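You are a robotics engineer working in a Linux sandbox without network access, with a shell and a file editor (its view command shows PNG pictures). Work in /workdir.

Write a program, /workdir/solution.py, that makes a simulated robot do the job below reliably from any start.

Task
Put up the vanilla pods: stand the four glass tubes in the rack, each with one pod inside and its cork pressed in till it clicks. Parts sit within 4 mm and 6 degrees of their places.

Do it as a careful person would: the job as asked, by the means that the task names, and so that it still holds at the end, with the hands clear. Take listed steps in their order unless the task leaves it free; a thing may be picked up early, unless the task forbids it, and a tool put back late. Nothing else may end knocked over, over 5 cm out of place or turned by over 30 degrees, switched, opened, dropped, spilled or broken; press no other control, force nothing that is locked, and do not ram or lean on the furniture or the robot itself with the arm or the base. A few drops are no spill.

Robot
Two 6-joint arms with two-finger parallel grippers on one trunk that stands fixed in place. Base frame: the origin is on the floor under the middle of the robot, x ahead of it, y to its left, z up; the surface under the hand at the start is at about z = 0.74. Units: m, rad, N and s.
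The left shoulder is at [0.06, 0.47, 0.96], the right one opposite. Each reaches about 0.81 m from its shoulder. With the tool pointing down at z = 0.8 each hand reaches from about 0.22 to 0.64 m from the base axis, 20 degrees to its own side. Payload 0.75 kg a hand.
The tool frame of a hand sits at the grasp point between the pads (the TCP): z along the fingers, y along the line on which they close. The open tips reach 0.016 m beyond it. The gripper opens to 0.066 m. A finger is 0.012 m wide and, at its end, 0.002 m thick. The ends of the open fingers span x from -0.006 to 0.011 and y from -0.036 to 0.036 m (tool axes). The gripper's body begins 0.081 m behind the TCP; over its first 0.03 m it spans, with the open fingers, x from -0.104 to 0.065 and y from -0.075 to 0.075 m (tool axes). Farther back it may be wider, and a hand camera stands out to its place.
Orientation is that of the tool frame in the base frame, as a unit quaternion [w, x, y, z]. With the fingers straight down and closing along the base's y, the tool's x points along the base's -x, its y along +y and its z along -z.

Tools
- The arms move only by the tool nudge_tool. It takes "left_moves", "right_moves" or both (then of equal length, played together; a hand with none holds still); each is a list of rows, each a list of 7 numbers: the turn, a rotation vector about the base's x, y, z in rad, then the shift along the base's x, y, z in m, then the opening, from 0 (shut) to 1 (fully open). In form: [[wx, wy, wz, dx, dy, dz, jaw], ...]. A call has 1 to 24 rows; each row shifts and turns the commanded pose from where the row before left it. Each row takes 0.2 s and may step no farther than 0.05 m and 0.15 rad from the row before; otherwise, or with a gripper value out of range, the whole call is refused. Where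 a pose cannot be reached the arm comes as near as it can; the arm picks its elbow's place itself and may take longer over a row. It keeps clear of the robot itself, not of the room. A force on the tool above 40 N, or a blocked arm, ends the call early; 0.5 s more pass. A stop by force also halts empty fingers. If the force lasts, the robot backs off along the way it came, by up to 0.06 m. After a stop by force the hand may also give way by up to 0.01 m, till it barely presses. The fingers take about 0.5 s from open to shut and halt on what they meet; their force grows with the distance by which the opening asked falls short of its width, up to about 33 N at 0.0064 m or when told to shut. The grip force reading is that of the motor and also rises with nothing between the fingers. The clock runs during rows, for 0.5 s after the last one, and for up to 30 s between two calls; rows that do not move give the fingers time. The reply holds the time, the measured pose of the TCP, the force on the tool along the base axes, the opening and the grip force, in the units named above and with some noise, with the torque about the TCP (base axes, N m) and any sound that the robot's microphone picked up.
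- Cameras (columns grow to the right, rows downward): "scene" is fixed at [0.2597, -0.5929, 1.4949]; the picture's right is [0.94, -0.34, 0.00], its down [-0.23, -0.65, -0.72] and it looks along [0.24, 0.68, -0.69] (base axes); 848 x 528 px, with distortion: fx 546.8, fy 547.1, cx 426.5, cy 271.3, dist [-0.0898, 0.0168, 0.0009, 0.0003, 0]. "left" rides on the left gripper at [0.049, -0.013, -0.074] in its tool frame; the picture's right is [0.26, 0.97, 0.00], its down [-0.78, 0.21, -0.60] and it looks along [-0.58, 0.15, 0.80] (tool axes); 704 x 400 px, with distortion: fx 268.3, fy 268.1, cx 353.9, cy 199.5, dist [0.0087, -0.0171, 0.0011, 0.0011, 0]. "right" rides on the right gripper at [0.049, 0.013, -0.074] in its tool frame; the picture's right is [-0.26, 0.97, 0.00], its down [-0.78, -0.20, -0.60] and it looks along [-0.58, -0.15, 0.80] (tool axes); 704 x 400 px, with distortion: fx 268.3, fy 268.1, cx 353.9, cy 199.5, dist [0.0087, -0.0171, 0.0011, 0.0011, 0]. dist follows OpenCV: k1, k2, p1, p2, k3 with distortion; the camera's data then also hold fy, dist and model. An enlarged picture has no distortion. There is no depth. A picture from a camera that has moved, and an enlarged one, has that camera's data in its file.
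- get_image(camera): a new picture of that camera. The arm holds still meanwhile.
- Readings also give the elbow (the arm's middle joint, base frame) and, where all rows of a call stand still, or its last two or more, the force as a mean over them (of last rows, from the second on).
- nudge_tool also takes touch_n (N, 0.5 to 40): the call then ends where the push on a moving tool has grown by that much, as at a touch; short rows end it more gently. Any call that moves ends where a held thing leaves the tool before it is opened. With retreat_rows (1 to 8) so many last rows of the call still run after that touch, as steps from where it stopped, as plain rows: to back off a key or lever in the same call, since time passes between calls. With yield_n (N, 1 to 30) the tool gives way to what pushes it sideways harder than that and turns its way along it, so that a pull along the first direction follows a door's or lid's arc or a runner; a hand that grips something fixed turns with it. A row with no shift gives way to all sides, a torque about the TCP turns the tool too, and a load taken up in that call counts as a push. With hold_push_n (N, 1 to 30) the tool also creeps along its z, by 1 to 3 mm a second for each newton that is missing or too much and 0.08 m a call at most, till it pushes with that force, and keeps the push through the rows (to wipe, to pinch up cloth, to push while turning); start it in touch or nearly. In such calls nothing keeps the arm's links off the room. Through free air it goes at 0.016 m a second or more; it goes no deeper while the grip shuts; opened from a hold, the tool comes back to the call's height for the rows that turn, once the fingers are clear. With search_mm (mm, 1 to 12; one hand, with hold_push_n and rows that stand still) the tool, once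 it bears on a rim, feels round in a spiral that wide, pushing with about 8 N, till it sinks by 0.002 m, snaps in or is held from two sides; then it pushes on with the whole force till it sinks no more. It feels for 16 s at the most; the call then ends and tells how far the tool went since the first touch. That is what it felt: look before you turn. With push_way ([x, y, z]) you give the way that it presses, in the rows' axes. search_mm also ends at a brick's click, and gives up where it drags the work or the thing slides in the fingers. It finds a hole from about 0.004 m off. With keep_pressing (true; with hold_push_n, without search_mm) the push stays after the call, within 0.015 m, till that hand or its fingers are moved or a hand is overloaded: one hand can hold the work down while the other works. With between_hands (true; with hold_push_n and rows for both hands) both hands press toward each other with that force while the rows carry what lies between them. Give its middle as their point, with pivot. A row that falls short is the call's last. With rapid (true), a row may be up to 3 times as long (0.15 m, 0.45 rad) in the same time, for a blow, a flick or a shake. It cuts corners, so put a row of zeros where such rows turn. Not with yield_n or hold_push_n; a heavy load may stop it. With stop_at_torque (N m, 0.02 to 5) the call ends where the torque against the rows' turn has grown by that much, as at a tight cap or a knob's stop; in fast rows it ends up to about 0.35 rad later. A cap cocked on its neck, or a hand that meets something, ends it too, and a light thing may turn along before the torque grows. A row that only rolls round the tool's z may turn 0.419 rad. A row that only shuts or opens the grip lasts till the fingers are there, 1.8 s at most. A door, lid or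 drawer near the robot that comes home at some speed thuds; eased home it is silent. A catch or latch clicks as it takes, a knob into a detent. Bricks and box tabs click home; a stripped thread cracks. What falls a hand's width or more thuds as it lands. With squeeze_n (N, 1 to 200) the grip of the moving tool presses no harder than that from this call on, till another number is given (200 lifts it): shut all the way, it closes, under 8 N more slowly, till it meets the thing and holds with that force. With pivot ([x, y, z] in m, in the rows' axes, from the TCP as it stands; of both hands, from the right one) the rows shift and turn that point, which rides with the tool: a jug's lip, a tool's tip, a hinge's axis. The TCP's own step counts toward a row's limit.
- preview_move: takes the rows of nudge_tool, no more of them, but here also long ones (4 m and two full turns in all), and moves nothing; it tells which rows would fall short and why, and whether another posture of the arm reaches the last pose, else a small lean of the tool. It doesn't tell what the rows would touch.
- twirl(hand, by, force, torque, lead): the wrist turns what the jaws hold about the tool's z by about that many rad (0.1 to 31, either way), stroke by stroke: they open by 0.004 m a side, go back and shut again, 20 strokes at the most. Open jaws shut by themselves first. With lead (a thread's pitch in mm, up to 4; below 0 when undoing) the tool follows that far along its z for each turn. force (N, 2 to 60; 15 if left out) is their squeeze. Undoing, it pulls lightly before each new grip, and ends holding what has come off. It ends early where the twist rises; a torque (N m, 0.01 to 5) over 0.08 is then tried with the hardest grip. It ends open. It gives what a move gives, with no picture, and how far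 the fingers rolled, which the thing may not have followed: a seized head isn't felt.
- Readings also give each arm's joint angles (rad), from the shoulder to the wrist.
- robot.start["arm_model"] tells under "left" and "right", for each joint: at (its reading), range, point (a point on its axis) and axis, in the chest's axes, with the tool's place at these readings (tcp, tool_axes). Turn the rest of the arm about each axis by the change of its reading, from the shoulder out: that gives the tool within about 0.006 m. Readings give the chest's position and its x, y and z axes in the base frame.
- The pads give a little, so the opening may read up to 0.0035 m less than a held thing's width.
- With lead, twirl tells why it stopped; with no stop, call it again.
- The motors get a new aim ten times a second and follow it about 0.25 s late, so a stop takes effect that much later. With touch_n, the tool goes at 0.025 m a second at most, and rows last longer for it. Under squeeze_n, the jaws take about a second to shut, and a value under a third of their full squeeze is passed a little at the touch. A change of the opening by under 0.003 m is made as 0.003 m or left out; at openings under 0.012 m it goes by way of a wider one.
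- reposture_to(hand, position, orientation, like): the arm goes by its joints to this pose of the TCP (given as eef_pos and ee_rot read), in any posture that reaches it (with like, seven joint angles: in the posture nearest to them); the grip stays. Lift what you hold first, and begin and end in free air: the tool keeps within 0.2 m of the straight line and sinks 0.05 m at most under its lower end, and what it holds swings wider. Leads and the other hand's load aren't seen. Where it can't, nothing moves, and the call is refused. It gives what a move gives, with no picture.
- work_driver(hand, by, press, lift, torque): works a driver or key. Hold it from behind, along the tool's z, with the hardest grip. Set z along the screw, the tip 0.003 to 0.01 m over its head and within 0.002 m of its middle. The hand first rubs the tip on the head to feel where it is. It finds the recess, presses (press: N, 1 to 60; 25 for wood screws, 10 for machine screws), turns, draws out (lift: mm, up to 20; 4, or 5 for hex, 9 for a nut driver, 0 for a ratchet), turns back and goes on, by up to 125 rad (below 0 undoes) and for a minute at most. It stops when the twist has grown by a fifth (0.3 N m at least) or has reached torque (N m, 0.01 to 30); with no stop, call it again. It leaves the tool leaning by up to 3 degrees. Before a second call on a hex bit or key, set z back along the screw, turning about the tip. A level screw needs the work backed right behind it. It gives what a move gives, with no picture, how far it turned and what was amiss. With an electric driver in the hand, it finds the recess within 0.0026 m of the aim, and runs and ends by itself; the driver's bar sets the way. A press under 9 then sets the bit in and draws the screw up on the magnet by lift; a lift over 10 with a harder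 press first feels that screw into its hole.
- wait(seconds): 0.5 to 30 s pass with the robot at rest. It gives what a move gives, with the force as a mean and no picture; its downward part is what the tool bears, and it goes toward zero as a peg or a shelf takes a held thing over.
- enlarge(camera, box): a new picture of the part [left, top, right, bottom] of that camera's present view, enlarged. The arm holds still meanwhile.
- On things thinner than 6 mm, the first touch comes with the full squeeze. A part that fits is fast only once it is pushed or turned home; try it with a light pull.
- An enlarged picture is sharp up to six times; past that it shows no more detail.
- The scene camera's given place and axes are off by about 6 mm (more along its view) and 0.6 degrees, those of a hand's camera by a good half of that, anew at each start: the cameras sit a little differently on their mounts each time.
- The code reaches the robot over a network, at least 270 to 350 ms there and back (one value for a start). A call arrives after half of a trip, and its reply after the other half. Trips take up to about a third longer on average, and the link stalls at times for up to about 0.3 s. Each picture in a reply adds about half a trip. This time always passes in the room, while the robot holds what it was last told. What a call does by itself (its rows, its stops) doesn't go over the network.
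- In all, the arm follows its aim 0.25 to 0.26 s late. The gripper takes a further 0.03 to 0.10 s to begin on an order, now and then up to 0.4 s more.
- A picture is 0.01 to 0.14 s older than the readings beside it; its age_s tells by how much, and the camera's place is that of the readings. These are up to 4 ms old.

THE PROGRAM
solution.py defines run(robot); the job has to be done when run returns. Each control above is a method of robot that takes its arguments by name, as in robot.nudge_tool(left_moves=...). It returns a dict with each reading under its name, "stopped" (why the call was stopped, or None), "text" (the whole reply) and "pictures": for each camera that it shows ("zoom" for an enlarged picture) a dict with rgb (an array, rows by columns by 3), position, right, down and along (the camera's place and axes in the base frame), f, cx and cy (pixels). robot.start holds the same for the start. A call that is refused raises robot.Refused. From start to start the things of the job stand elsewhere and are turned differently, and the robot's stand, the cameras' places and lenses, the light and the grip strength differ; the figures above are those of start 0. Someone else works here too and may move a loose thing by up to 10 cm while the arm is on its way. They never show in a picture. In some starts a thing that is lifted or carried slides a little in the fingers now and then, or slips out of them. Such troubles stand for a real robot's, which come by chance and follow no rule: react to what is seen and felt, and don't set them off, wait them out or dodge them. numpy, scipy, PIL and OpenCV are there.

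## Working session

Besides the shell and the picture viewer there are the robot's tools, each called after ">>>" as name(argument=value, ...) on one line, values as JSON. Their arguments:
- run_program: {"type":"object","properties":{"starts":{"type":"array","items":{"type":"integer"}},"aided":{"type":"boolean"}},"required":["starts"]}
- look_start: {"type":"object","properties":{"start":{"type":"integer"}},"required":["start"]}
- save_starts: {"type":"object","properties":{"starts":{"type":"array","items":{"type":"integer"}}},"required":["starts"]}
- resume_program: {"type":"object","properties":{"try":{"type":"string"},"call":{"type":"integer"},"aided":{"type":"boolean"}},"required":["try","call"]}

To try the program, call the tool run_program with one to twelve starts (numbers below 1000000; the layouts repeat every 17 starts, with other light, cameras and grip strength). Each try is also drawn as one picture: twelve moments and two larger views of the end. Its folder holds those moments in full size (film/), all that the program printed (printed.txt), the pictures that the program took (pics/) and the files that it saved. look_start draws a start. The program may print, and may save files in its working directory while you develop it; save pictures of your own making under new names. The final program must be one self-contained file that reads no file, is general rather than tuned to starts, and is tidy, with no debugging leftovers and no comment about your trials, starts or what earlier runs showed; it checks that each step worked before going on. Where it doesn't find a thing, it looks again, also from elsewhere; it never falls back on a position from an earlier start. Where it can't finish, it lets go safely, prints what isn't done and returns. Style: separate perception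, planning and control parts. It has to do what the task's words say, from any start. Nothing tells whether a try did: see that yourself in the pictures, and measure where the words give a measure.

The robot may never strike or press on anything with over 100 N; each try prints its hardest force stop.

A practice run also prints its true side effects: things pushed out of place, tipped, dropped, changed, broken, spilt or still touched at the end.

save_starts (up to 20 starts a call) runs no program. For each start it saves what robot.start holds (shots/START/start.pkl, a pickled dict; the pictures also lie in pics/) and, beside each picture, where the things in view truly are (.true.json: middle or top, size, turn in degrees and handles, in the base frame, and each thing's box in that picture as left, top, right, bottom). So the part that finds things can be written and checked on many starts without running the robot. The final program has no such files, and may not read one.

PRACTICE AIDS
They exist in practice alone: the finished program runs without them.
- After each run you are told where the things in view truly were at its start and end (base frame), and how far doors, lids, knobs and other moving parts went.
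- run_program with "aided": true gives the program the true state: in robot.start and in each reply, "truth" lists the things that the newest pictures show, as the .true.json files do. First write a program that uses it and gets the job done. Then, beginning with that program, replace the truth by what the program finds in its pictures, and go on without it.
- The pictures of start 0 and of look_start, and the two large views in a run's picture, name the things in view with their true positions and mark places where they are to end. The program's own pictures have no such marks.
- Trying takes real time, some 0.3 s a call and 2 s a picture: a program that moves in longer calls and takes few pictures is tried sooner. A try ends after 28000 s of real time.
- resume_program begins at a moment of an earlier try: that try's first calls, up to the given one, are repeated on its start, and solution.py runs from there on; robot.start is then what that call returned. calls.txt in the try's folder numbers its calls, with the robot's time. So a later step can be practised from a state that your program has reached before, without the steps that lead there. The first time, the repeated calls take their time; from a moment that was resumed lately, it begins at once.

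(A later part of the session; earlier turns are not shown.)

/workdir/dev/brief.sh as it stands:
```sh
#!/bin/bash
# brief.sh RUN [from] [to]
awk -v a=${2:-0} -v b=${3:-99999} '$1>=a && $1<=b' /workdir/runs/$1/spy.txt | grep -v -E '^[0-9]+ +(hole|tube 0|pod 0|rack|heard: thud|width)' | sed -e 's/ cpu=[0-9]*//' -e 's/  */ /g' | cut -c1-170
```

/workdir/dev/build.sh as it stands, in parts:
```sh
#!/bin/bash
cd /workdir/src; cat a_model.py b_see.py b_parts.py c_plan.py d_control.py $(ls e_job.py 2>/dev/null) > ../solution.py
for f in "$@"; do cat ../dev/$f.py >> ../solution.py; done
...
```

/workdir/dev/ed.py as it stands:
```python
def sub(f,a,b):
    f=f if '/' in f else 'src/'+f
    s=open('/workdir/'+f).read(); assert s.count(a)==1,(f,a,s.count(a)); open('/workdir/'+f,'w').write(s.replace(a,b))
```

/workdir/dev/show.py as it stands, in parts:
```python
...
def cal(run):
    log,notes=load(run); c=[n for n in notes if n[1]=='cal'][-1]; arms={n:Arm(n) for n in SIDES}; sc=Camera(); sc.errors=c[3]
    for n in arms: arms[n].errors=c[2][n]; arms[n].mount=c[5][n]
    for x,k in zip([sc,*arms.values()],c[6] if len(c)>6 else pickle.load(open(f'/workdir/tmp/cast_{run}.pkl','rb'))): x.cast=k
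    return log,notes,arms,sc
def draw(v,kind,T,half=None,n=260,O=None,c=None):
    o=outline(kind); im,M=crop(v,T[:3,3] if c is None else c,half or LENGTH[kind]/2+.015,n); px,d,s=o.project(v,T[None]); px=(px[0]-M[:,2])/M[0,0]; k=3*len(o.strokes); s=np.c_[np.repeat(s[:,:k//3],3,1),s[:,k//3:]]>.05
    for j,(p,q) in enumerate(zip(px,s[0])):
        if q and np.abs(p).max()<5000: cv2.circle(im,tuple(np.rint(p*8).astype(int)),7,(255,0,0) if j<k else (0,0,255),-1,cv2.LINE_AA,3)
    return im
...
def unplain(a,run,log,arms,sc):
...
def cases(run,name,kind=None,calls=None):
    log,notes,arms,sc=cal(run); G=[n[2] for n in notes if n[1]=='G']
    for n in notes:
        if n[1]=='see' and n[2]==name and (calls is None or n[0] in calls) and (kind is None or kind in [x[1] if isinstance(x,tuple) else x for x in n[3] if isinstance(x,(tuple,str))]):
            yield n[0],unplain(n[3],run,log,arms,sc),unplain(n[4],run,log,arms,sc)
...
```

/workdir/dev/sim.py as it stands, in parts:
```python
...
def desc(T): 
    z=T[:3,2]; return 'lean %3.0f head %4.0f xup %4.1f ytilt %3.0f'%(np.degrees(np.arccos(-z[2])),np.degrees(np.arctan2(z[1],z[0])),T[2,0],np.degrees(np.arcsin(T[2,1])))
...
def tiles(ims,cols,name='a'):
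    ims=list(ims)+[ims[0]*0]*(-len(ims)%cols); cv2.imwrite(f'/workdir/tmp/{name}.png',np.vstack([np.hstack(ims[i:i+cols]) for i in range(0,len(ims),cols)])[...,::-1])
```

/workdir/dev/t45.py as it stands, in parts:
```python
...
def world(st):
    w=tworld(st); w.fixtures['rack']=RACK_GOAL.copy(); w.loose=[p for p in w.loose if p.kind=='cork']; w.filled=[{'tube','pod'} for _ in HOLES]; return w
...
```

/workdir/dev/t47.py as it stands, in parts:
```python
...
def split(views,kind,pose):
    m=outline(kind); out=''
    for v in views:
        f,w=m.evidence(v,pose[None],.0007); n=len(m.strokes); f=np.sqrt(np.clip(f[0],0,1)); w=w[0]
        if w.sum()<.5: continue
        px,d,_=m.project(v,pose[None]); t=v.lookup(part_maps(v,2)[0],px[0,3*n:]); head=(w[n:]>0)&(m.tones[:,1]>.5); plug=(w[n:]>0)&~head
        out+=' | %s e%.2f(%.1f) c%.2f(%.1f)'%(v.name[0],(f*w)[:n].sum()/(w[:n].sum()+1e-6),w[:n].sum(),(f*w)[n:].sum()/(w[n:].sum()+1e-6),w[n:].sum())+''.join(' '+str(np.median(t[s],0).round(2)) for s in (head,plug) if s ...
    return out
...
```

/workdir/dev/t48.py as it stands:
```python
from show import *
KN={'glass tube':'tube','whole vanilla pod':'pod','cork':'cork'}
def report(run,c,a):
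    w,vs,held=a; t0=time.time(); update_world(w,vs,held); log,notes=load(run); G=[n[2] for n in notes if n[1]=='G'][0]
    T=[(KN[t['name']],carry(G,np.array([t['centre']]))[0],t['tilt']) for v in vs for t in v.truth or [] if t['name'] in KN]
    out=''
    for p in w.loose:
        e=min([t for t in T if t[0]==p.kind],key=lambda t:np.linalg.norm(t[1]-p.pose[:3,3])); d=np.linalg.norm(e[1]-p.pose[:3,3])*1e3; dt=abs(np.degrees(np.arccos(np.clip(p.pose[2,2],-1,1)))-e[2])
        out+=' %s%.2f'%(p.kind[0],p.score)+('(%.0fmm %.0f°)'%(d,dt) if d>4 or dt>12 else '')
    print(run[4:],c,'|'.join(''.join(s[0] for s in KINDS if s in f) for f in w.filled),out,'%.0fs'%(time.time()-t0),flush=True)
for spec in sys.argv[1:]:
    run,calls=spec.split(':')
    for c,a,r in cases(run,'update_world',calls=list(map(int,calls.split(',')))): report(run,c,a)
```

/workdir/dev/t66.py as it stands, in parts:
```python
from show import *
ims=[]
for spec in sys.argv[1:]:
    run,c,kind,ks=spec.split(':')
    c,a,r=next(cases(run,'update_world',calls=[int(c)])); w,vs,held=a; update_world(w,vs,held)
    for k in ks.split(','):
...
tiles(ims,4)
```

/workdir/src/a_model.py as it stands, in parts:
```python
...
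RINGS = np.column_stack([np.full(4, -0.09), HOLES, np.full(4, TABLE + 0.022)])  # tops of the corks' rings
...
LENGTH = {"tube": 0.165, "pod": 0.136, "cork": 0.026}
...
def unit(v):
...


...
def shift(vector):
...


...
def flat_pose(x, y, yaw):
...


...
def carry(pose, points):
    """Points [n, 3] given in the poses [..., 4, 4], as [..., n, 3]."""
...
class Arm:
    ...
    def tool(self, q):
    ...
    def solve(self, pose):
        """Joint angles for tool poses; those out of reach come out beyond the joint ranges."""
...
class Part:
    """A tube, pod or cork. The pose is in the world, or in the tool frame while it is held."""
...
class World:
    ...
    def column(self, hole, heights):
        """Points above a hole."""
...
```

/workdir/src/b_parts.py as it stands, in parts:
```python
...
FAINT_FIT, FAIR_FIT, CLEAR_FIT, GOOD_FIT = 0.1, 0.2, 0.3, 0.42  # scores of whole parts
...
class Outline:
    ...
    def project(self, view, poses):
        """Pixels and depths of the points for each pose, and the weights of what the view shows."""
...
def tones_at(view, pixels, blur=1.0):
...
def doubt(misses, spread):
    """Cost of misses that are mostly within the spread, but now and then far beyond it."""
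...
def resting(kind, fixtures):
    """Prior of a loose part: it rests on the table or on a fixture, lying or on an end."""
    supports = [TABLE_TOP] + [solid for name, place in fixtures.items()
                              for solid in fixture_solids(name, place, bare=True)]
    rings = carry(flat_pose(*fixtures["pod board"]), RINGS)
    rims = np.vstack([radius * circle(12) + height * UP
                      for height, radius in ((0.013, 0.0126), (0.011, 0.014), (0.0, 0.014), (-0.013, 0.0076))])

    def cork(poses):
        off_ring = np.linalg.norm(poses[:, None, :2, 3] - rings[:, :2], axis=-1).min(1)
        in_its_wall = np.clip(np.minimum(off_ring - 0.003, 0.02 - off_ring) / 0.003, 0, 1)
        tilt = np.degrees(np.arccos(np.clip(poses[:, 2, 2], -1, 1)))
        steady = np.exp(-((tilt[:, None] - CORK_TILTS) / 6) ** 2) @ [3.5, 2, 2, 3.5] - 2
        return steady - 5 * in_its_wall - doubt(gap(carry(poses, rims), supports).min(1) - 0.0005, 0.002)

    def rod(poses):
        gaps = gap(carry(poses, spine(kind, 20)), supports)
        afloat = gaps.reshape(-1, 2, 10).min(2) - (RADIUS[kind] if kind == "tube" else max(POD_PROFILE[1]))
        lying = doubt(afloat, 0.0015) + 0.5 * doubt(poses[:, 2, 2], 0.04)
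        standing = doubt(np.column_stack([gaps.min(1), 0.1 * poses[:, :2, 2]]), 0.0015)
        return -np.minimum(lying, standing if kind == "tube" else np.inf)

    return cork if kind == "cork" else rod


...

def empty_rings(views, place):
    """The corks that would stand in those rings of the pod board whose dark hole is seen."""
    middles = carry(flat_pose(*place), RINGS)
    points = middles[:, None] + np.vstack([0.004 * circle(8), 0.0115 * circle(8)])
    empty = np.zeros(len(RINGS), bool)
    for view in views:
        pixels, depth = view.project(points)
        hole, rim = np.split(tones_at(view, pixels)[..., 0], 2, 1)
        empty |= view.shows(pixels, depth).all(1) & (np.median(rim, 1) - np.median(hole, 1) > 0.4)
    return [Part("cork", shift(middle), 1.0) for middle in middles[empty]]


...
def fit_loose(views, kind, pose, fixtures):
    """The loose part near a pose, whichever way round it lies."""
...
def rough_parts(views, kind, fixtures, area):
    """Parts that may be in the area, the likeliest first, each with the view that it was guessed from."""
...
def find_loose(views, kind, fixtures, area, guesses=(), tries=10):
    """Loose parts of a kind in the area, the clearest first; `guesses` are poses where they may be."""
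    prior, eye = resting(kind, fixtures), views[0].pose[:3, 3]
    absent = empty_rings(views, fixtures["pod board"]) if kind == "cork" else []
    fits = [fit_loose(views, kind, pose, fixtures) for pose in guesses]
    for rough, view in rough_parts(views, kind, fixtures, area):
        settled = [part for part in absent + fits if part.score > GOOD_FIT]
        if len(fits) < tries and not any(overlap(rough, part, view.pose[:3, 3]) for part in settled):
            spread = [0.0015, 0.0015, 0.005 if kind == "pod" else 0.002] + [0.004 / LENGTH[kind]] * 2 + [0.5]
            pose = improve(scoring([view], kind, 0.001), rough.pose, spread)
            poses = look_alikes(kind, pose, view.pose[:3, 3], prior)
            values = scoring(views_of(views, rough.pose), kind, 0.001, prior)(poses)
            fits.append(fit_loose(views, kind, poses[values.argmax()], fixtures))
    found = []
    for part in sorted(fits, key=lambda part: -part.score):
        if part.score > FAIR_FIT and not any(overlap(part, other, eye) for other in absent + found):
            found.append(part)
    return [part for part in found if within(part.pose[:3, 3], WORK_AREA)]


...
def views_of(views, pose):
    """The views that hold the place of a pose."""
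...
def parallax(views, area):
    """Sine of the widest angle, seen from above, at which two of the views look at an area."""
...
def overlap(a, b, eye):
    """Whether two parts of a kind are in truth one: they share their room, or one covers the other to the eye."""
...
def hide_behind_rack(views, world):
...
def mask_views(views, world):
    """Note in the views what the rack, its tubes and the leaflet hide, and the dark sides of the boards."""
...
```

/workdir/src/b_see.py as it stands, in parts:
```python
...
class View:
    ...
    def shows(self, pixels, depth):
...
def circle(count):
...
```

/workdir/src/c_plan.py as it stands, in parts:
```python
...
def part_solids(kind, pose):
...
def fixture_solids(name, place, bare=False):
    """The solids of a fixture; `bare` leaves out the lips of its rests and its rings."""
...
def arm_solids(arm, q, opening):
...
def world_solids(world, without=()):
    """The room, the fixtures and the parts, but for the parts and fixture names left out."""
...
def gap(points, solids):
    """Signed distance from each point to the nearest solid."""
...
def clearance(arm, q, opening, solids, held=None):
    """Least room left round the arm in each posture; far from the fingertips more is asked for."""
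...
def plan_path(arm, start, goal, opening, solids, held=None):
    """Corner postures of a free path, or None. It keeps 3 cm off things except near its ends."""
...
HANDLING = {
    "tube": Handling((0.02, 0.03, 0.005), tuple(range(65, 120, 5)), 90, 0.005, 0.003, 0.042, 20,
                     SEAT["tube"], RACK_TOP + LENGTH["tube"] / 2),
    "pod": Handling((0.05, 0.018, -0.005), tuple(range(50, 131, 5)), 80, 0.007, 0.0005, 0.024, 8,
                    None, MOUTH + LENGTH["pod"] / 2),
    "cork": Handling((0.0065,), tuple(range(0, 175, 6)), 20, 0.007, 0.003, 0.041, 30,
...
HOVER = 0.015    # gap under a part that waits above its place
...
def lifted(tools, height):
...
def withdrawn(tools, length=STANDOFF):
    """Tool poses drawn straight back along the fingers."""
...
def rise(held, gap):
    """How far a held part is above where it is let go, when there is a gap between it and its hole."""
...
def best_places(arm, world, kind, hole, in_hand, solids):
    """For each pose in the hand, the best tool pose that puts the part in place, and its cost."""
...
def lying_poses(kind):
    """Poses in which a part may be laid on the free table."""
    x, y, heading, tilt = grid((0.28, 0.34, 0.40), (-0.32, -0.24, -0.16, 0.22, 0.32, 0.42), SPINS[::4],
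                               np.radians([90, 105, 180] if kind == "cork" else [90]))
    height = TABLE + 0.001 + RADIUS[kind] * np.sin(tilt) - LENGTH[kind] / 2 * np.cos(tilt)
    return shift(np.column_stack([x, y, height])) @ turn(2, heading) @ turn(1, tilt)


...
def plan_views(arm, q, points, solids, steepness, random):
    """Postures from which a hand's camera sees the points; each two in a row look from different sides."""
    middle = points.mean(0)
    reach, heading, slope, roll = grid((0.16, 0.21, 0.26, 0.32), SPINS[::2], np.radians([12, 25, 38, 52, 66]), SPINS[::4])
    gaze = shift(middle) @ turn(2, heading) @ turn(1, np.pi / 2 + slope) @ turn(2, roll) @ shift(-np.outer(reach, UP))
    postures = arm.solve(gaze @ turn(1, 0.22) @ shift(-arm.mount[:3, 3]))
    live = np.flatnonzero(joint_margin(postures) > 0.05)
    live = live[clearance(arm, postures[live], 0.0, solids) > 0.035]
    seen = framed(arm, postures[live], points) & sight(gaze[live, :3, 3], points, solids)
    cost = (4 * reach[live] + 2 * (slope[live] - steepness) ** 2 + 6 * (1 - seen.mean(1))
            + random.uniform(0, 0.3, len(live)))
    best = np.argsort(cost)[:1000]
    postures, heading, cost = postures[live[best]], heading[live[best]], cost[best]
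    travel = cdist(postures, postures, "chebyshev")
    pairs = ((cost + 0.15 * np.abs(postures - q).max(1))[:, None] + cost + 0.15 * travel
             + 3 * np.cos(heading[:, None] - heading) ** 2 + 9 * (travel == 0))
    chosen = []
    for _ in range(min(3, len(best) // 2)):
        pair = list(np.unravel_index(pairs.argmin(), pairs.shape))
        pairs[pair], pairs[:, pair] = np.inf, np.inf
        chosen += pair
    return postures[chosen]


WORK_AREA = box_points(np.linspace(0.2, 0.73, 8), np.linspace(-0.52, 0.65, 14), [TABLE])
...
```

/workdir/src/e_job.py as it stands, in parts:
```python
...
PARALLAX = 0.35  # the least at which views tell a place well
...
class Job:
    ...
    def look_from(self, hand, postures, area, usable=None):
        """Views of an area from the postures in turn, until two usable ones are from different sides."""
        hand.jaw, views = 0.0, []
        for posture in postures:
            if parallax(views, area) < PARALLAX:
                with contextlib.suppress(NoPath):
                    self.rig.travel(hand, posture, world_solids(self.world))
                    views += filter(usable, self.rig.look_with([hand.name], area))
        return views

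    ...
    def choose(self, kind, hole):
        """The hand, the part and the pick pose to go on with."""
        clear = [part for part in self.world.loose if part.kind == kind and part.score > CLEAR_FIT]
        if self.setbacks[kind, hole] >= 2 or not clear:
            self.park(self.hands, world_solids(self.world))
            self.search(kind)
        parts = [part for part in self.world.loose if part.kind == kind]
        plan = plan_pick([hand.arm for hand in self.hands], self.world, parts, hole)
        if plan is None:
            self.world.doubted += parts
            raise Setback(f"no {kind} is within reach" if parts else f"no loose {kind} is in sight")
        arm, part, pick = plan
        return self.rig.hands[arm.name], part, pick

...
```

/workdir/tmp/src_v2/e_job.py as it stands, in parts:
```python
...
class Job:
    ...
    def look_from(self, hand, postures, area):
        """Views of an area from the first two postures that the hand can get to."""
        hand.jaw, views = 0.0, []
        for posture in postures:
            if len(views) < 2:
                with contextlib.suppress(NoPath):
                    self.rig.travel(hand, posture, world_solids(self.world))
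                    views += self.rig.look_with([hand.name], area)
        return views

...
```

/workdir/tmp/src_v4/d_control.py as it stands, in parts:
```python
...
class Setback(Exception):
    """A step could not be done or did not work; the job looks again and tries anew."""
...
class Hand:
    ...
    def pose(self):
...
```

```bash
cd /workdir/dev; cat > /tmp/e1.py <<'E'
from ed import sub
sub('e_job.py','''        clear = [part for part in self.world.loose if part.kind == kind and part.score > CLEAR_FIT]
        if self.setbacks[kind, hole] >= 2 or not clear:
''','''        enough = (CLEAR_FIT, GOOD_FIT, 1.0)[min(self.setbacks[kind, hole], 2)]
        if not any(part.kind == kind and part.score > enough for part in self.world.loose):
''')
E
PYTHONPATH=. python /tmp/e1.py; cd ..; dev/brief.sh 020_start47 | grep -A75 'DROP cork' | cut -c1-130
```

```text
470 DROP cork 0.0 [504.2 -306.2 831.1]
472 survey t=1332
489 world rack [ 0.41 0.012 -0.187] [-0.7 0.2] tp|tp|tp|tp
489 cork 0.59 err[-0.5 -0.6 -0.1] tilt 1/0; 0.49 err[0.6 0.5 -0.4] tilt 1/0; 0.46 err[-0.3 0.0 0.0] tilt 0/0; 0.40 err[-0.6 -0.5 -
489 fetch cork 3 t=1366
489 chose right [504.9 -307.1 761.9] lean 29 angle 30
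493 near cork 0.57 moved 0.7 err[-0.2 -0.5 -0.3] tilt 0/0
498 put_in right 3 t=1422
504 reg left True [-0.9 0.3 -0.1] head -89
506 reg left True [-0.1 -0.4 -0.4] head -90
508 reg left True [-0.3 -0.8 -0.7] head -91
509 reg scene False [-0.0 0.0 -0.0] head 50
509 SETBACK in put_in the place is not seen where it was
509 survey t=1456
527 world rack [ 0.41 0.012 -0.187] [-0.7 0.2] tp|tp|tp|tp
527 cork 0.55 err[-0.3 0.2 -0.4] tilt 1/0; 0.50 err[1.1 0.8 -0.8] tilt 1/0; 0.48 err[-0.2 -0.3 -1.4] tilt 90/90
527 put_in right 3 t=1504
535 reg left True [-0.6 0.3 -0.8] head -86
538 reg left True [-0.6 0.5 -0.4] head -92
540 reg left True [-0.8 0.4 -0.2] head -90
541 reg scene False [-0.0 0.0 -0.0] head 50
541 SETBACK in put_in the place is not seen where it was
541 survey t=1576
559 world rack [ 0.41 0.012 -0.187] [-0.7 0.2] tp|tp|tp|tp
559 cork 0.53 err[-0.3 0.0 0.1] tilt 2/0; 0.45 err[-0.3 0.1 0.1] tilt 1/0; 0.43 err[-0.5 -0.5 -0.2] tilt 91/90
559 put_in right 3 t=1623
566 reg left True [-0.3 0.6 -0.1] head -88
568 reg left True [-0.8 0.4 -0.2] head -92
570 reg left True [-0.9 0.4 -0.3] head -90
571 reg scene False [-0.0 0.0 -0.0] head 50
571 SETBACK in put_in the place is not seen where it was
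571 survey t=1688
589 world rack [ 0.41 0.012 -0.187] [-0.7 0.2] tp|tp|tp|tp
589 cork 0.55 err[0.0 0.3 -0.9] tilt 1/0; 0.49 err[1.2 0.7 -0.8] tilt 2/0; 0.47 err[-0.3 -0.3 -1.3] tilt 90/90
589 put_in right 3 t=1736
595 reg left True [-0.9 0.3 -0.2] head -86
597 reg left True [-0.8 -0.6 -0.8] head -88
600 reg left True [-0.6 0.4 -0.2] head -92
601 reg scene False [-0.0 0.0 -0.0] head 50
601 SETBACK in put_in the place is not seen where it was
601 survey t=1804
619 world rack [ 0.41 0.012 -0.187] [-0.7 0.2] tp|tp|tp|tp
619 cork 0.53 err[-0.3 -0.2 0.1] tilt 1/0; 0.46 err[-0.3 0.0 0.0] tilt 1/0; 0.42 err[-0.5 -0.5 -0.2] tilt 91/90
619 lay_down right 3 t=1849
619 SETBACK in lay_down there is no place to lay the cork down
619 survey t=1849
634 world rack [ 0.41 0.012 -0.187] [-0.7 0.2] tp|tp|tp|tp
634 cork 0.55 err[-0.0 0.3 -0.8] tilt 1/0; 0.50 err[0.7 0.7 -0.6] tilt 1/0; 0.48 err[-0.3 -0.3 -1.1] tilt 90/90
634 lay_down right 2 t=1907
634 SETBACK in lay_down there is no place to lay the cork down
634 survey t=1907
651 world rack [ 0.41 0.012 -0.187] [-0.7 0.2] tp|tp|tp|tp
651 cork 0.52 err[0.5 0.6 -0.2] tilt 1/0; 0.42 err[-0.2 0.0 -0.2] tilt 1/0; 0.40 err[-0.5 -0.5 -0.6] tilt 90/90
651 lay_down right 2 t=1969
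651 SETBACK in lay_down there is no place to lay the cork down
651 survey t=1969
668 world rack [ 0.41 0.012 -0.187] [-0.7 0.2] tp|tp|tp|tp
668 cork 0.51 err[0.5 0.6 -0.1] tilt 2/0; 0.44 err[-0.2 0.1 -0.3] tilt 0/0; 0.40 err[-0.5 -0.4 -0.6] tilt 90/90
668 lay_down right 2 t=2030
668 SETBACK in lay_down there is no place to lay the cork down
668 survey t=2030
684 world rack [ 0.41 0.012 -0.187] [-0.7 0.2] tp|tp|tp|tp
684 cork 0.54 err[0.0 0.2 -0.8] tilt 0/0; 0.49 err[1.1 0.8 -0.7] tilt 1/0; 0.47 err[-0.4 -0.4 -1.3] tilt 90/90
684 lay_down right 2 t=2089
684 SETBACK in lay_down there is no place to lay the cork down
684 survey t=2089
700 world rack [ 0.41 0.012 -0.187] [-0.7 0.2] tp|tp|tp|tp
700 cork 0.54 err[-0.0 0.2 -0.7] tilt 1/0; 0.50 err[0.6 0.7 -0.7] tilt 1/0; 0.46 err[-0.3 -0.3 -1.4] tilt 90/90
700 lay_down right 2 t=2148
700 SETBACK in lay_down there is no place to lay the cork down
```

```bash
cd /workdir/dev; cat > t68.py <<'E'
from show import *
def state(run,c,name):
    log,notes,arms,sc=cal(run); n=[n for n in notes if n[1]=='state' and n[0]==c and n[2]==name][0]
    w=unplain(n[3],run,log,arms,sc); H=[unplain(h,run,log,arms,sc) for h in n[4]]; return w,H,n[5],list(arms.values()),sc
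if __name__=='__main__':
    w,H,Q,A,sc=state(sys.argv[1],int(sys.argv[2]),'put_in'); hole=int(sys.argv[3]); k=0 if H[0] else 1; held=H[k]; arm=A[k]; wa=A[1-k]; S=world_solids(w)
    place=best_places(arm,w,held.kind,hole,held.pose[None],S)[0][0]; print(desc(place),place[:3,3])
    hover, entry = lifted(place, rise(held, HOVER)), HANDLING[held.kind].entry - LENGTH[held.kind] / 2
    points = w.column(hole, np.r_[entry - 0.03 * (held.kind != "tube"), entry + 0.004, entry + HOVER + np.linspace(0, 0.8, 4) * LENGTH[held.kind]])
    busy = [solid for tool in (hover, place, withdrawn(place)) for solid in arm_solids(arm, arm.solve(tool), 0.04)]
    P=plan_views(wa,Q[1-k],points,S+arm_solids(arm,Q[k],.03)+busy,.4,np.random.default_rng(0)); S2=S+arm_solids(arm,arm.solve(hover),.028)
    for q in P:
        e=(wa.tool(q)@wa.mount)[:3,3]; d=points.mean(0)-e; t0=time.time()
        print(np.degrees(q).round(),'head %.0f dist %.2f slope %.0f'%(np.degrees(np.arctan2(d[1],d[0])),np.linalg.norm(d),np.degrees(np.arcsin(-unit(d)[2]))),'room',clearance(wa,q,0,S2).round(3),'path',(lambda p:p and len(p))(plan_path(wa,P[0],q,0,S2)),'%.1fs'%(time.time()-t0))
E
python t68.py 020_start47 498 3; python t68.py 020_start47 527 3; cd ..; dev/brief.sh 020_start51 | grep -B6 'not seen where' | cut -c1-130; python dev/show.py 020_start47 498 510 2>&1 | cut -c1-120
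```

```text
lean  30 head   46 xup -0.5 ytilt   0 [ 0.4858 -0.003   0.9366]
[23. 45. 69. 78. 73. 16.] head -90 dist 0.16 slope 25 room 0.043 path 1 0.0s
[ 82.  39.  67. -67.  84. 139.] head 15 dist 0.26 slope 12 room 0.065 path None 3.0s
[ 22.  51.  64.  84.  77. -18.] head -90 dist 0.16 slope 12 room 0.048 path 1 0.0s
[ 81.  47.  49. -64.  93. 101.] head 15 dist 0.26 slope 12 room 0.046 path None 3.0s
[ 28.  41.  57.  56.  69. -49.] head -90 dist 0.16 slope 25 room 0.036 path 1 0.0s
[  84.   40.   79.  -81.   81. -146.] head 15 dist 0.26 slope 12 room 0.043 path None 3.1s
lean  30 head   46 xup -0.5 ytilt   0 [ 0.4858 -0.0029  0.9366]
[23. 45. 69. 78. 73. 16.] head -90 dist 0.16 slope 25 room 0.043 path 1 0.0s
[ 81.  47.  49. -64.  93. 101.] head 15 dist 0.26 slope 12 room 0.046 path None 4.1s
[ 28.  41.  57.  56.  69. -49.] head -90 dist 0.16 slope 25 room 0.036 path 1 0.0s
[  84.   40.   79.  -81.   81. -146.] head 15 dist 0.26 slope 12 room 0.043 path None 3.3s
[ 22.  51.  64.  84.  77. -18.] head -90 dist 0.16 slope 12 room 0.048 path 1 0.0s
[ 82.  39.  67. -67.  84. 139.] head 15 dist 0.26 slope 12 room 0.065 path None 2.2s
514 reg left True [1.1 -1.1 -0.3] head -108
516 reg left True [1.2 -0.8 -0.4] head -107
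518 reg left True [1.3 -1.5 -0.4] head -120
520 reg left True [1.0 -1.2 -0.3] head -120
522 reg left True [1.2 -1.2 0.1] head -106
523 reg scene False [0.5 -0.8 -0.2] head 75
523 SETBACK in put_in the place is not seen where it was
498 1422 r 9 [ 503.5 -306.4  832.5] lag [ -1 -20 -13   1   3  -4] F [ 5  4 -4] w26.0 
   > put_in ['right', 3]
499 1428 l 23 [513.   72.4 948.8] lag [  2  -9 -13   6  -6  -4] F [-16   6   0] w0.0 
500 1435 r 22 [484.9  -4.1 964.7] lag [ -1 -11 -21   2   4   2] F [-10 -10  -4] w26.0 
501 1436 r 4 [486.1  -2.7 965.8] lag [ -1 -14 -14   1   4  -4] F [-3 -3 -2] w26.0 
502 1438 r 4 [484.2  -3.1 964.3] lag [ -1 -14 -14  -6  -4   8] F [-2 -1  0] w26.0 
503 1440 r 4 [485.7  -3.2 964.8] lag [ -1 -14 -14  -2   0   3] F [-2 -1 -2] w26.0 
   settle 3 [-0.9 -1.2  0.2] [-0.1 -0.1  0.3] [ 0.2 -0.2  0. ]
504 enlarge left
505 1448 l 7 [517.1  77.  931.6] lag [  6 -16 -10   8  -5  -1] F [-4  1  0] w0.0 
506 enlarge left
507 1456 l 10 [517.5  71.  946.5] lag [  2 -24 -14   3  -6   3] F [ 3 -2 -4] w0.0 
508 enlarge left
509 enlarge scene
   > survey []
```

```bash
cd /workdir/dev; cat > /tmp/e1.py <<'E'
from ed import sub
sub('c_plan.py','''    travel = cdist(postures, postures, "chebyshev")
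    pairs = ((cost + 0.15 * np.abs(postures - q).max(1))[:, None] + cost + 0.15 * travel
             + 3 * np.cos(heading[:, None] - heading) ** 2 + 9 * (travel == 0))
    chosen = []
    for _ in range(min(3, len(best) // 2)):
        pair = list(np.unravel_index(pairs.argmin(), pairs.shape))
        pairs[pair], pairs[:, pair] = np.inf, np.inf
        chosen += pair
    return postures[chosen]
''','''    if len(best) < 2:
        return postures
    travel, alike = cdist(postures, postures, "chebyshev"), np.cos(heading[:, None] - heading)
    pairs = (cost + 0.15 * np.abs(postures - q).max(1))[:, None] + cost + 0.15 * travel + 3 * alike ** 2
    chosen = list(np.unravel_index((pairs + 9 * (travel == 0)).argmin(), pairs.shape))
    while len(chosen) < min(7, len(best)):
        repeats = (3 * np.maximum(alike[chosen], 0) ** 30 + 9 * (travel[chosen] == 0)).sum(0)
        chosen.append((cost + 0.3 * travel[chosen[0]] + repeats).argmin())
    return postures[chosen]
''')
sub('c_plan.py','each two in a row look from different sides','they look from different sides')
sub('e_job.py','''        if parallax(views, area) < PARALLAX:
            raise Setback("the place''','''        if len(views) < 2:
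            raise Setback("the place''')
sub('c_plan.py','np.radians([90, 105, 180] if kind == "cork" else [90]))','np.radians([0, 64, 90, 105, 180] if kind == "cork" else [90]))')
sub('c_plan.py','- LENGTH[kind] / 2 * np.cos(tilt)','+ LENGTH[kind] / 2 * np.abs(np.cos(tilt))')
E
PYTHONPATH=. python /tmp/e1.py; python t68.py 020_start47 498 3; grep -n "put_in" ../runs/020_start51/spy.txt | awk '$1>0' | sed -n 8,12p; cd ..; dev/brief.sh 020_start51 523 | grep -v '  *reg ' | cut -c1-150 | tail -62
```

```text
lean  30 head   46 xup -0.5 ytilt   0 [ 0.4858 -0.003   0.9366]
[23. 45. 69. 78. 73. 16.] head -90 dist 0.16 slope 25 room 0.043 path 1 0.0s
[ 82.  39.  67. -67.  84. 139.] head 15 dist 0.26 slope 12 room 0.065 path None 2.6s
[ 22.  54.  54.  77.  87. 103.] head -120 dist 0.16 slope 25 room 0.04 path 1 0.0s
[22. 56. 53. 78. 85. 47.] head -105 dist 0.16 slope 25 room 0.046 path 1 0.0s
[ 24.  25.  86.  67.  58. -29.] head -75 dist 0.21 slope 25 room 0.072 path 1 0.0s
[22. 60. 54. 89. 92. 98.] head -120 dist 0.16 slope 12 room 0.045 path 1 0.0s
[ 22.  51.  64.  84.  77. -18.] head -90 dist 0.16 slope 12 room 0.048 path 1 0.0s
140:447 put_in right 0 t=1237 cpu=300
160:500 put_in right 3 t=1398 cpu=353
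172:523 SETBACK in put_in the place is not seen where it was
182:541 put_in right 3 t=1492 cpu=406
193:575 put_in right 2 t=1608 cpu=417
693 fetch cork 1 t=1976
693 search cork t=1976
700 chose right [561.8 -308.5 753.7] lean 54 angle 126
703 near cork None
703 SETBACK in fetch the cork is not where it was seen
703 survey t=2055
720 world rack [ 0.401 0.054 -0.125] [-0.4 -0.4] tp|tp|tpc|tpc
720 cork 0.47 err[-0.7 0.5 0.4] tilt 180/180
720 fetch cork 1 t=2097
721 search cork t=2129
728 chose right [633.7 -357.3 754.5] lean 36 angle 144
732 near cork 0.55 moved 1.4 err[-0.0 0.2 0.6] tilt 180/180
742 lay_down right 1 t=2201
749 survey t=2220
767 world rack [ 0.401 0.054 -0.126] [-0.4 -0.3] tp|tp|tpc|tpc
767 cork 0.60 err[0.1 0.2 -1.0] tilt 64/63; 0.13 err[1.2 3.3 -3.4] tilt 64/63
767 fetch cork 1 t=2257
768 search cork t=2289
775 chose right [394.5 -234.0 752.3] lean 33 angle 30
779 near cork 0.67 moved 1.0 err[0.7 -0.4 -0.2] tilt 63/63
784 put_in right 1 t=2349
795 held cork 0.51 foot moved [2.8 -0.9 -0.1] err[-0.5 -0.4 -0.4] tilt 1/0 tube off [-0.2 -1.0 0.0]
800 lower True [2.3 0.8 2.7]
805 fetch cork 0 t=2398
805 chose right [498.7 -61.3 765.6] lean 41 angle 42
809 near cork None
809 SETBACK in fetch the cork is not where it was seen
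809 survey t=2408
829 world rack [ 0.401 0.054 -0.126] [-0.4 -0.3] tp|tpc|tpc|tpc
829 cork 0.07 err[2.3 6.1 -6.6] tilt 64/63
829 fetch cork 0 t=2458
829 chose right [499.7 -58.5 762.4] lean 27 angle 54
832 near cork None
832 SETBACK in fetch the cork is not where it was seen
832 survey t=2493
850 world rack [ 0.401 0.054 -0.125] [-0.4 -0.4] tp|tpc|tpc|tpc
850 cork 0.04 err[2.2 5.9 -6.6] tilt 64/63
850 fetch cork 0 t=2539
850 search cork t=2539
893 SETBACK in choose no loose cork is in sight
893 survey t=2763
908 world rack [ 0.401 0.054 -0.125] [-0.4 -0.3] tp|tpc|tpc|tpc
908 cork 0.05 err[1.3 3.5 -3.7] tilt 64/63
908 fetch cork 0 t=2803
908 search cork t=2803
949 chose right [498.8 -61.2 765.3] lean 41 angle 84
953 near cork None
953 SETBACK in fetch the cork is not where it was seen
953 survey t=3041
972 world rack [ 0.401 0.054 -0.126] [-0.4 -0.4] tp|tpc|tpc|tpc
972 fetch cork 0 t=3088
973 search cork t=3115
1014 chose right [501.3 -54.0 756.8] lean 20 angle 60
1017 near cork 0.32 moved 6.1 err[2.8 6.5 -7.8] tilt 65/63
1021 near cork None
1021 SETBACK in fetch the cork is not where it was seen
1021 survey t=3336
1040 world rack [ 0.401 0.054 -0.125] [-0.4 -0.3] tp|tpc|tpc|tpc
1040 cork 0.02 err[2.4 6.2 -6.8] tilt 64/63
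1040 fetch cork 0 t=3384
1041 search cork t=3415
1082 SETBACK in choose no loose cork is in sight
```

```bash
cd /workdir; dev/brief.sh 020_start51 500 700 | grep -v '  *reg ' | cut -c1-170 | tail -32; cd dev; python - <<'E'
from show import *
ims=[]
for c,a,r in cases('020_start51','refit_loose','cork'):
    if c>600 and c not in(732,779,832,953,1021):
        vs,p,F=a; print(c,p.pose[:3,3],r and r.score); ims+=[draw(v,p.kind,(r or p).pose,n=250,half=.045) for v in vs]
tiles(ims,6)
E
```

```text
568 near cork 0.53 moved 1.0 err[0.1 -0.3 -0.3] tilt 89/90
575 put_in right 2 t=1608
588 held cork 0.57 foot moved [2.0 -0.2 1.0] err[0.1 -0.4 -0.6] tilt 2/2 tube off [0.4 -0.6 0.0]
592 lower True [0.5 -0.0 1.9]
597 fetch cork 1 t=1656
597 chose right [503.0 -55.3 762.7] lean 27 angle 60
602 near cork 0.31 moved 1.9 err[1.1 4.7 -7.2] tilt 63/63
605 near cork 0.33 moved 2.2 err[-0.2 4.4 -5.8] tilt 60/63
620 SETBACK in fetch the fingers met something on their way
620 survey t=1720
624 moved pod board [-0.002 -0.002 0.021]
639 world rack [ 0.401 0.054 -0.125] [-0.4 -0.4] tp|tp|tpc|tpc
639 cork 0.50 err[-0.7 0.2 0.1] tilt 179/180; 0.34 err[2.2 6.0 -6.5] tilt 64/63
639 fetch cork 1 t=1762
639 chose right [499.7 -58.6 762.5] lean 39 angle 36
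643 near cork None
643 SETBACK in fetch the cork is not where it was seen
643 survey t=1798
662 world rack [ 0.401 0.054 -0.126] [-0.4 -0.3] tp|tp|tpc|tpc
662 cork 0.51 err[-0.6 0.3 -0.2] tilt 179/180; 0.21 err[2.2 6.0 -6.4] tilt 64/63
662 fetch cork 1 t=1847
662 search cork t=1847
669 chose right [499.6 -58.6 762.6] lean 27 angle 54
672 near cork 0.42 moved 5.0 err[0.8 2.5 -3.3] tilt 65/63
675 near cork None
675 SETBACK in fetch the cork is not where it was seen
675 survey t=1931
693 world rack [ 0.401 0.054 -0.125] [-0.4 -0.4] tp|tp|tpc|tpc
693 cork 0.51 err[-0.7 0.3 0.0] tilt 179/180
693 fetch cork 1 t=1976
693 search cork t=1976
700 chose right [561.8 -308.5 753.7] lean 54 angle 126
602 [ 0.503  -0.0553  0.7627] 0.31433262019253433
605 [ 0.5026 -0.0559  0.7618] 0.325845740971651
643 [ 0.4997 -0.0586  0.7625] None
672 [ 0.4996 -0.0586  0.7626] 0.4214252317311985
675 [ 0.4983 -0.0621  0.7657] None
703 [ 0.5618 -0.3085  0.7537] None
809 [ 0.4987 -0.0613  0.7656] None
1017 [ 0.5013 -0.054   0.7568] 0.324127399826508
```

View /workdir/tmp/a.png

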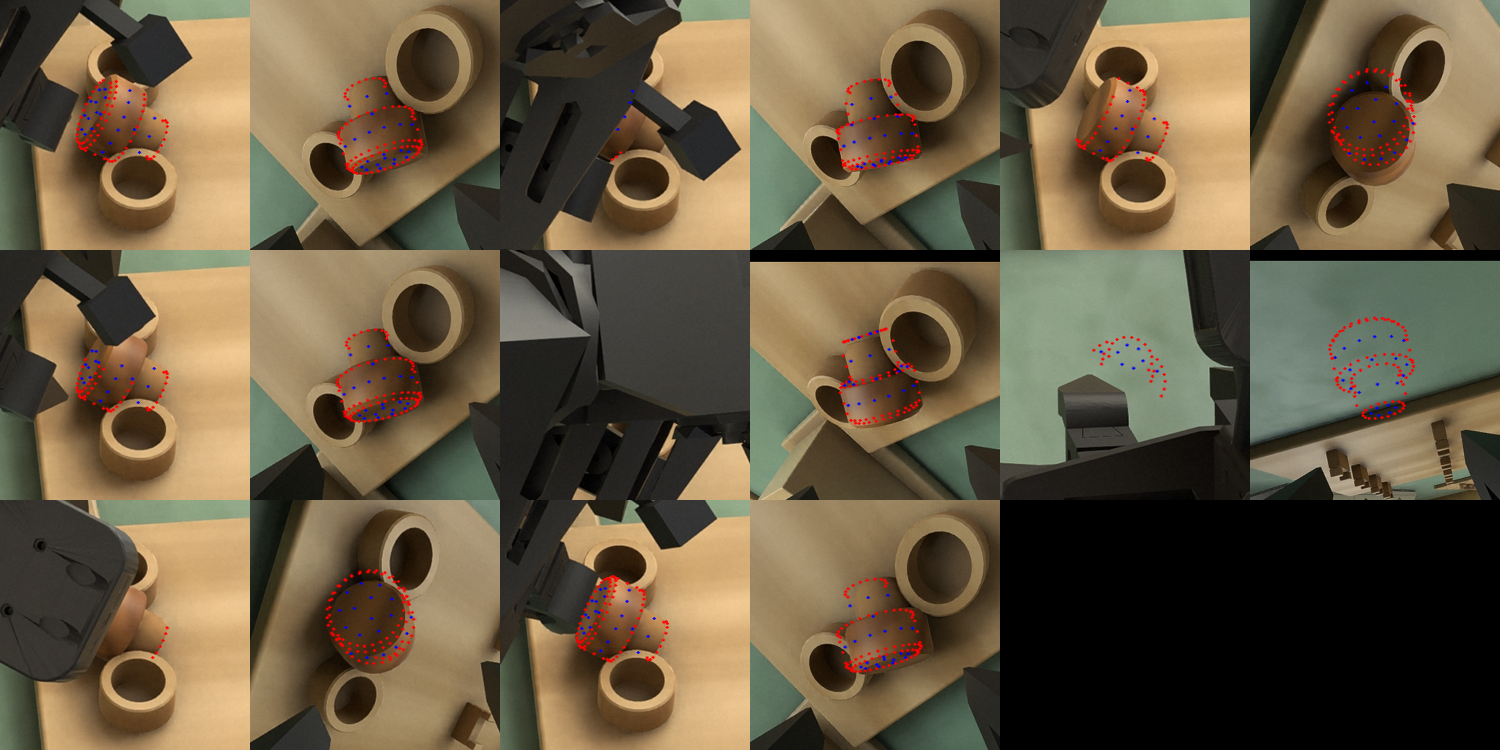

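```bash
cd /workdir/dev; cat > /tmp/e1.py <<'E'
from ed import sub
sub('b_parts.py','''        return steady - 5 * in_its_wall - doubt(gap(carry(poses, rims), supports).min(1) - 0.0005, 0.002)
''','''        on_flat, on_ring = (gap(carry(poses, rims), solids).min(1) - 0.0005 for solids in (supports, ring_solids))
        return np.maximum(steady - 5 * in_its_wall - doubt(on_flat, 0.002), -2 - doubt(np.minimum(on_flat, on_ring), 0.002))
''')
sub('b_parts.py','''    rims = np.vstack([radius * circle(12)''','''    ring_solids = fixture_solids("pod board", fixtures["pod board"])[-len(RINGS):]
    rims = np.vstack([radius * circle(12)''')
sub('b_parts.py','''def empty_rings(views, place):
    """The corks that would stand in those rings of the pod board whose dark hole is seen."""
    middles = carry(flat_pose(*place), RINGS)
    points = middles[:, None] + np.vstack([0.004 * circle(8), 0.0115 * circle(8)])
    empty = np.zeros(len(RINGS), bool)
    for view in views:
        pixels, depth = view.project(points)
        hole, rim = np.split(tones_at(view, pixels)[..., 0], 2, 1)
        empty |= view.shows(pixels, depth).all(1) & (np.median(rim, 1) - np.median(hole, 1) > 0.4)
    return [Part("cork", shift(middle), 1.0) for middle in middles[empty]]
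''','''def empty_rings(view, place):
    """The corks that would stand in those rings of the pod board whose dark hole is seen."""
    middles = carry(flat_pose(*place), RINGS)
    pixels, depth = view.project(middles[:, None] + np.vstack([0.004 * circle(8), 0.0115 * circle(8)]))
    hole, rim = np.split(tones_at(view, pixels)[..., 0], 2, 1)
    empty = view.shows(pixels, depth).all(1) & (np.median(rim, 1) - np.median(hole, 1) > 0.4)
    return [Part("cork", shift(middle)) for middle in middles[empty]]
''')
sub('b_parts.py','''    absent = empty_rings(views, fixtures["pod board"]) if kind == "cork" else []
''','''    absent = {view: empty_rings(view, fixtures["pod board"]) if kind == "cork" else [] for view in views}
''')
sub('b_parts.py','''        settled = [part for part in absent + fits if part.score > GOOD_FIT]
''','''        settled = absent[view] + [part for part in fits if part.score > GOOD_FIT]
''')
sub('b_parts.py','''        if part.score > FAIR_FIT and not any(overlap(part, other, eye) for other in absent + found):
''','''        rivals = found if part.score > GOOD_FIT else sum(absent.values(), found)
        if part.score > FAIR_FIT and not any(overlap(part, other, eye) for other in rivals):
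''')
E
PYTHONPATH=. python /tmp/e1.py; cat t58.py; python t58.py refit_loose 020_start51:602,605,643,672,675,809,832,953,1017,1021 & python t48.py 020_start51:559,639,662,829,850; wait
```

```text
from show import *
import glob
name=sys.argv[1]
KN={'glass tube':'tube','whole vanilla pod':'pod','cork':'cork'}
for spec in sys.argv[2:]:
    run,_,calls=spec.partition(':'); log,notes=load(run); G=[n[2] for n in notes if n[1]=='G'][0]; out=''
    for c,a,r in cases(run,name,calls=list(map(int,calls.split(','))) if calls else None):
        t0=time.time(); vs=a[0]
        if name=='refit_loose':
            w=World(a[2]); mask_views(vs,w); p=refit_loose(*a); P=p and p.pose
        else:
            if a[1].kind!='tube':
                st=[n for n in notes if n[1]=='state' and n[0]<=c][-1]; hide_behind_rack(vs,unplain(st[3],run,None,None,None))
            p=refit_held(*a); P=p and a[2]@p.pose
        if p is None: out+=' %d:None(was %s)'%(c,r and round(r.score,2)); continue
        T=[(carry(G,np.array([t['centre']]))[0],t['tilt']) for v in vs for t in v.truth or [] if KN.get(t['name'])==p.kind]
        e=min(T,key=lambda t:np.linalg.norm(t[0]-P[:3,3])); d=np.linalg.norm(e[0]-P[:3,3])*1e3; dt=abs(np.degrees(np.arccos(np.clip(P[2,2],-1,1)))-e[1])
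        out+=' %s%.2f'%(p.kind[0],p.score)+('(%d: %.0fmm %.0f°)'%(c,d,dt) if d>4 or dt>6 else '')
    print(run[4:],out,'%.0fs'%(time.time()-t0),flush=True)
start51 639 tp|tp|tpc|tpc  c0.50 c0.37(5mm 1°) 23s
start51 662 tp|tp|tpc|tpc  c0.51 c0.42(27mm 61°) 22s
start51  c0.45 c0.35(605: 6mm 3°) c0.46 c0.46 675:None(was None) c0.53(809: 1mm 10°) c0.45 953:None(was None) c0.32(1017: 10mm 2°) c0.45 5s
start51 829 tp|tpc|tpc|tpc  19s
start51 850 tp|tpc|tpc|tpc  c0.36(5mm 1°) 22s
```

```bash
cd /workdir/dev; python t66.py 020_start51:662:cork:1; cp ../tmp/a.png ../tmp/t.png; python - <<'E'
from show import *
run='020_start51'; c,a,r=next(cases(run,'update_world',calls=[829])); w,vs,held=a; mask_views(hide_behind_rack(vs,w),w); tc=np.array([.4975,-.0645,.769]); F=w.fixtures
R=rough_parts(vs,'cork',F,WORK_AREA); print([(round(p.score,1),int(1e3*np.linalg.norm(p.pose[:3,3]-tc))) for p,v in R[:14]])
p=fit_loose(vs,'cork',shift(tc),F); print(p.score,p.pose[:3,3]-tc,[[(overlap(p,e,v.pose[:3,3]),overlap(p,e,vs[0].pose[:3,3])) for e in empty_rings(v,F['pod board'])] for v in views_of(vs,p.pose)])
ims=[draw(v,'cork',p.pose,n=300,half=.04) for v in views_of(vs,p.pose)[:2]]; tiles(ims,4)
cv2.imwrite('/workdir/tmp/a.png',np.hstack([cv2.imread('/workdir/tmp/t.png')[:,:600],cv2.imread('/workdir/tmp/a.png')[:,:600]]))
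E
```

```text
020_start51 662 0.42 [ 0.4949 -0.0865  0.7538] [0.031  0.0009 0.9995] [-3.3091] [('scene', 10.1), ('scene', 10.0), ('scene', 9.3), ('scene', 5.8), ('left', 2.3), ('left', 0.0)]
[(np.float64(6.7), 32), (np.float64(6.6), 79), (np.float64(5.7), 135), (np.float64(5.1), 24), (np.float64(4.9), 83), (np.float64(4.8), 137), (np.float64(4.4), 11), (np.float64(3.7), 60), (np.float64(3.4), 139), (np.float64(3.1), 569), (np.float64(3.1), 97), (np.float64(2.6), 544), (np.float64(2.4), 79), (np.float64(2.2), 526)]
0.3992091213697211 [ 0.0005  0.001  -0.0008] [[], [(np.False_, np.False_), (np.True_, np.True_)], [(np.False_, np.False_), (np.False_, np.False_), (np.True_, np.True_)], [(np.False_, np.False_), (np.False_, np.False_), (np.True_, np.True_)], [], []]
```

View /workdir/tmp/a.png

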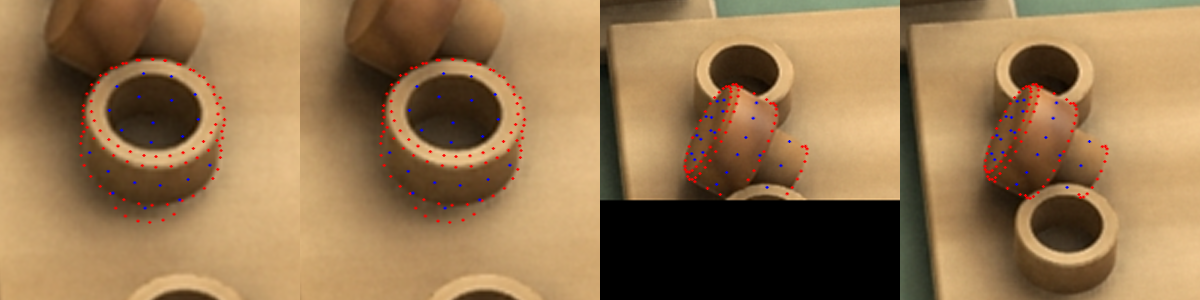

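```bash
cd /workdir/dev; cat > /tmp/e1.py <<'E'
from ed import sub
sub('b_parts.py','''    """The corks that would stand in those rings of the pod board whose dark hole is seen."""
''','''    """Points along the lines of sight into those rings of the pod board whose dark hole is seen."""
''')
sub('b_parts.py','''    return [Part("cork", shift(middle)) for middle in middles[empty]]
''','''    rays = unit(view.pose[:3, 3] - middles[empty])
    return (middles[empty] + np.arange(-0.03, 0.04, 0.004)[:, None, None] * rays).reshape(-1, 3)


def covers(part, points):
    return (gap(points, part_solids(part.kind, part.pose)) < -0.003).any()
''')
sub('b_parts.py','''    absent = {view: empty_rings(view, fixtures["pod board"]) if kind == "cork" else [] for view in views}
''','''    vacant = np.vstack([empty_rings(view, fixtures["pod board"]) for view in views if kind == "cork"] + [eye])
''')
sub('b_parts.py','''        settled = absent[view] + [part for part in fits if part.score > GOOD_FIT]
        if len(fits) < tries and not any(overlap(rough, part, view.pose[:3, 3]) for part in settled):
''','''        settled = any(part.score > GOOD_FIT and overlap(rough, part, view.pose[:3, 3]) for part in fits)
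        if len(fits) < tries and not settled and not covers(rough, vacant):
''')
sub('b_parts.py','''        rivals = found if part.score > GOOD_FIT else sum(absent.values(), found)
        if part.score > FAIR_FIT and not any(overlap(part, other, eye) for other in rivals):
''','''        least = 0.5 if covers(part, vacant) else FAIR_FIT
        if part.score > least and not any(overlap(part, other, eye) for other in found):
''')
E
PYTHONPATH=. python /tmp/e1.py; python t58.py refit_loose 020_start51:602,605,643,672,675,809,832,953,1017,1021 & python t48.py 020_start51:559,639,662,829,850 020_start42:329,583; wait
```

```text
start51 639 tp|tp|tpc|tpc  c0.50 c0.41 29s
start51 662 tp|tp|tpc|tpc  c0.51 c0.35(9mm 0°) 30s
start51  c0.45 c0.35(605: 6mm 3°) c0.46 c0.46 675:None(was None) c0.53(809: 1mm 10°) c0.45 953:None(was None) c0.41 c0.45 6s
start51 829 tp|tpc|tpc|tpc  c0.40 29s
start51 850 tp|tpc|tpc|tpc  c0.42 26s
start42 329 t|t|t|t  p0.69 p0.68 p0.65 p0.37(192mm 1°) c0.52 c0.37(6mm 26°) c0.28(7mm 60°) 30s
start42 583 t|tp|tp|tp  p0.51 c0.49 c0.44 c0.29 c0.24(28mm 0°) 25s
```

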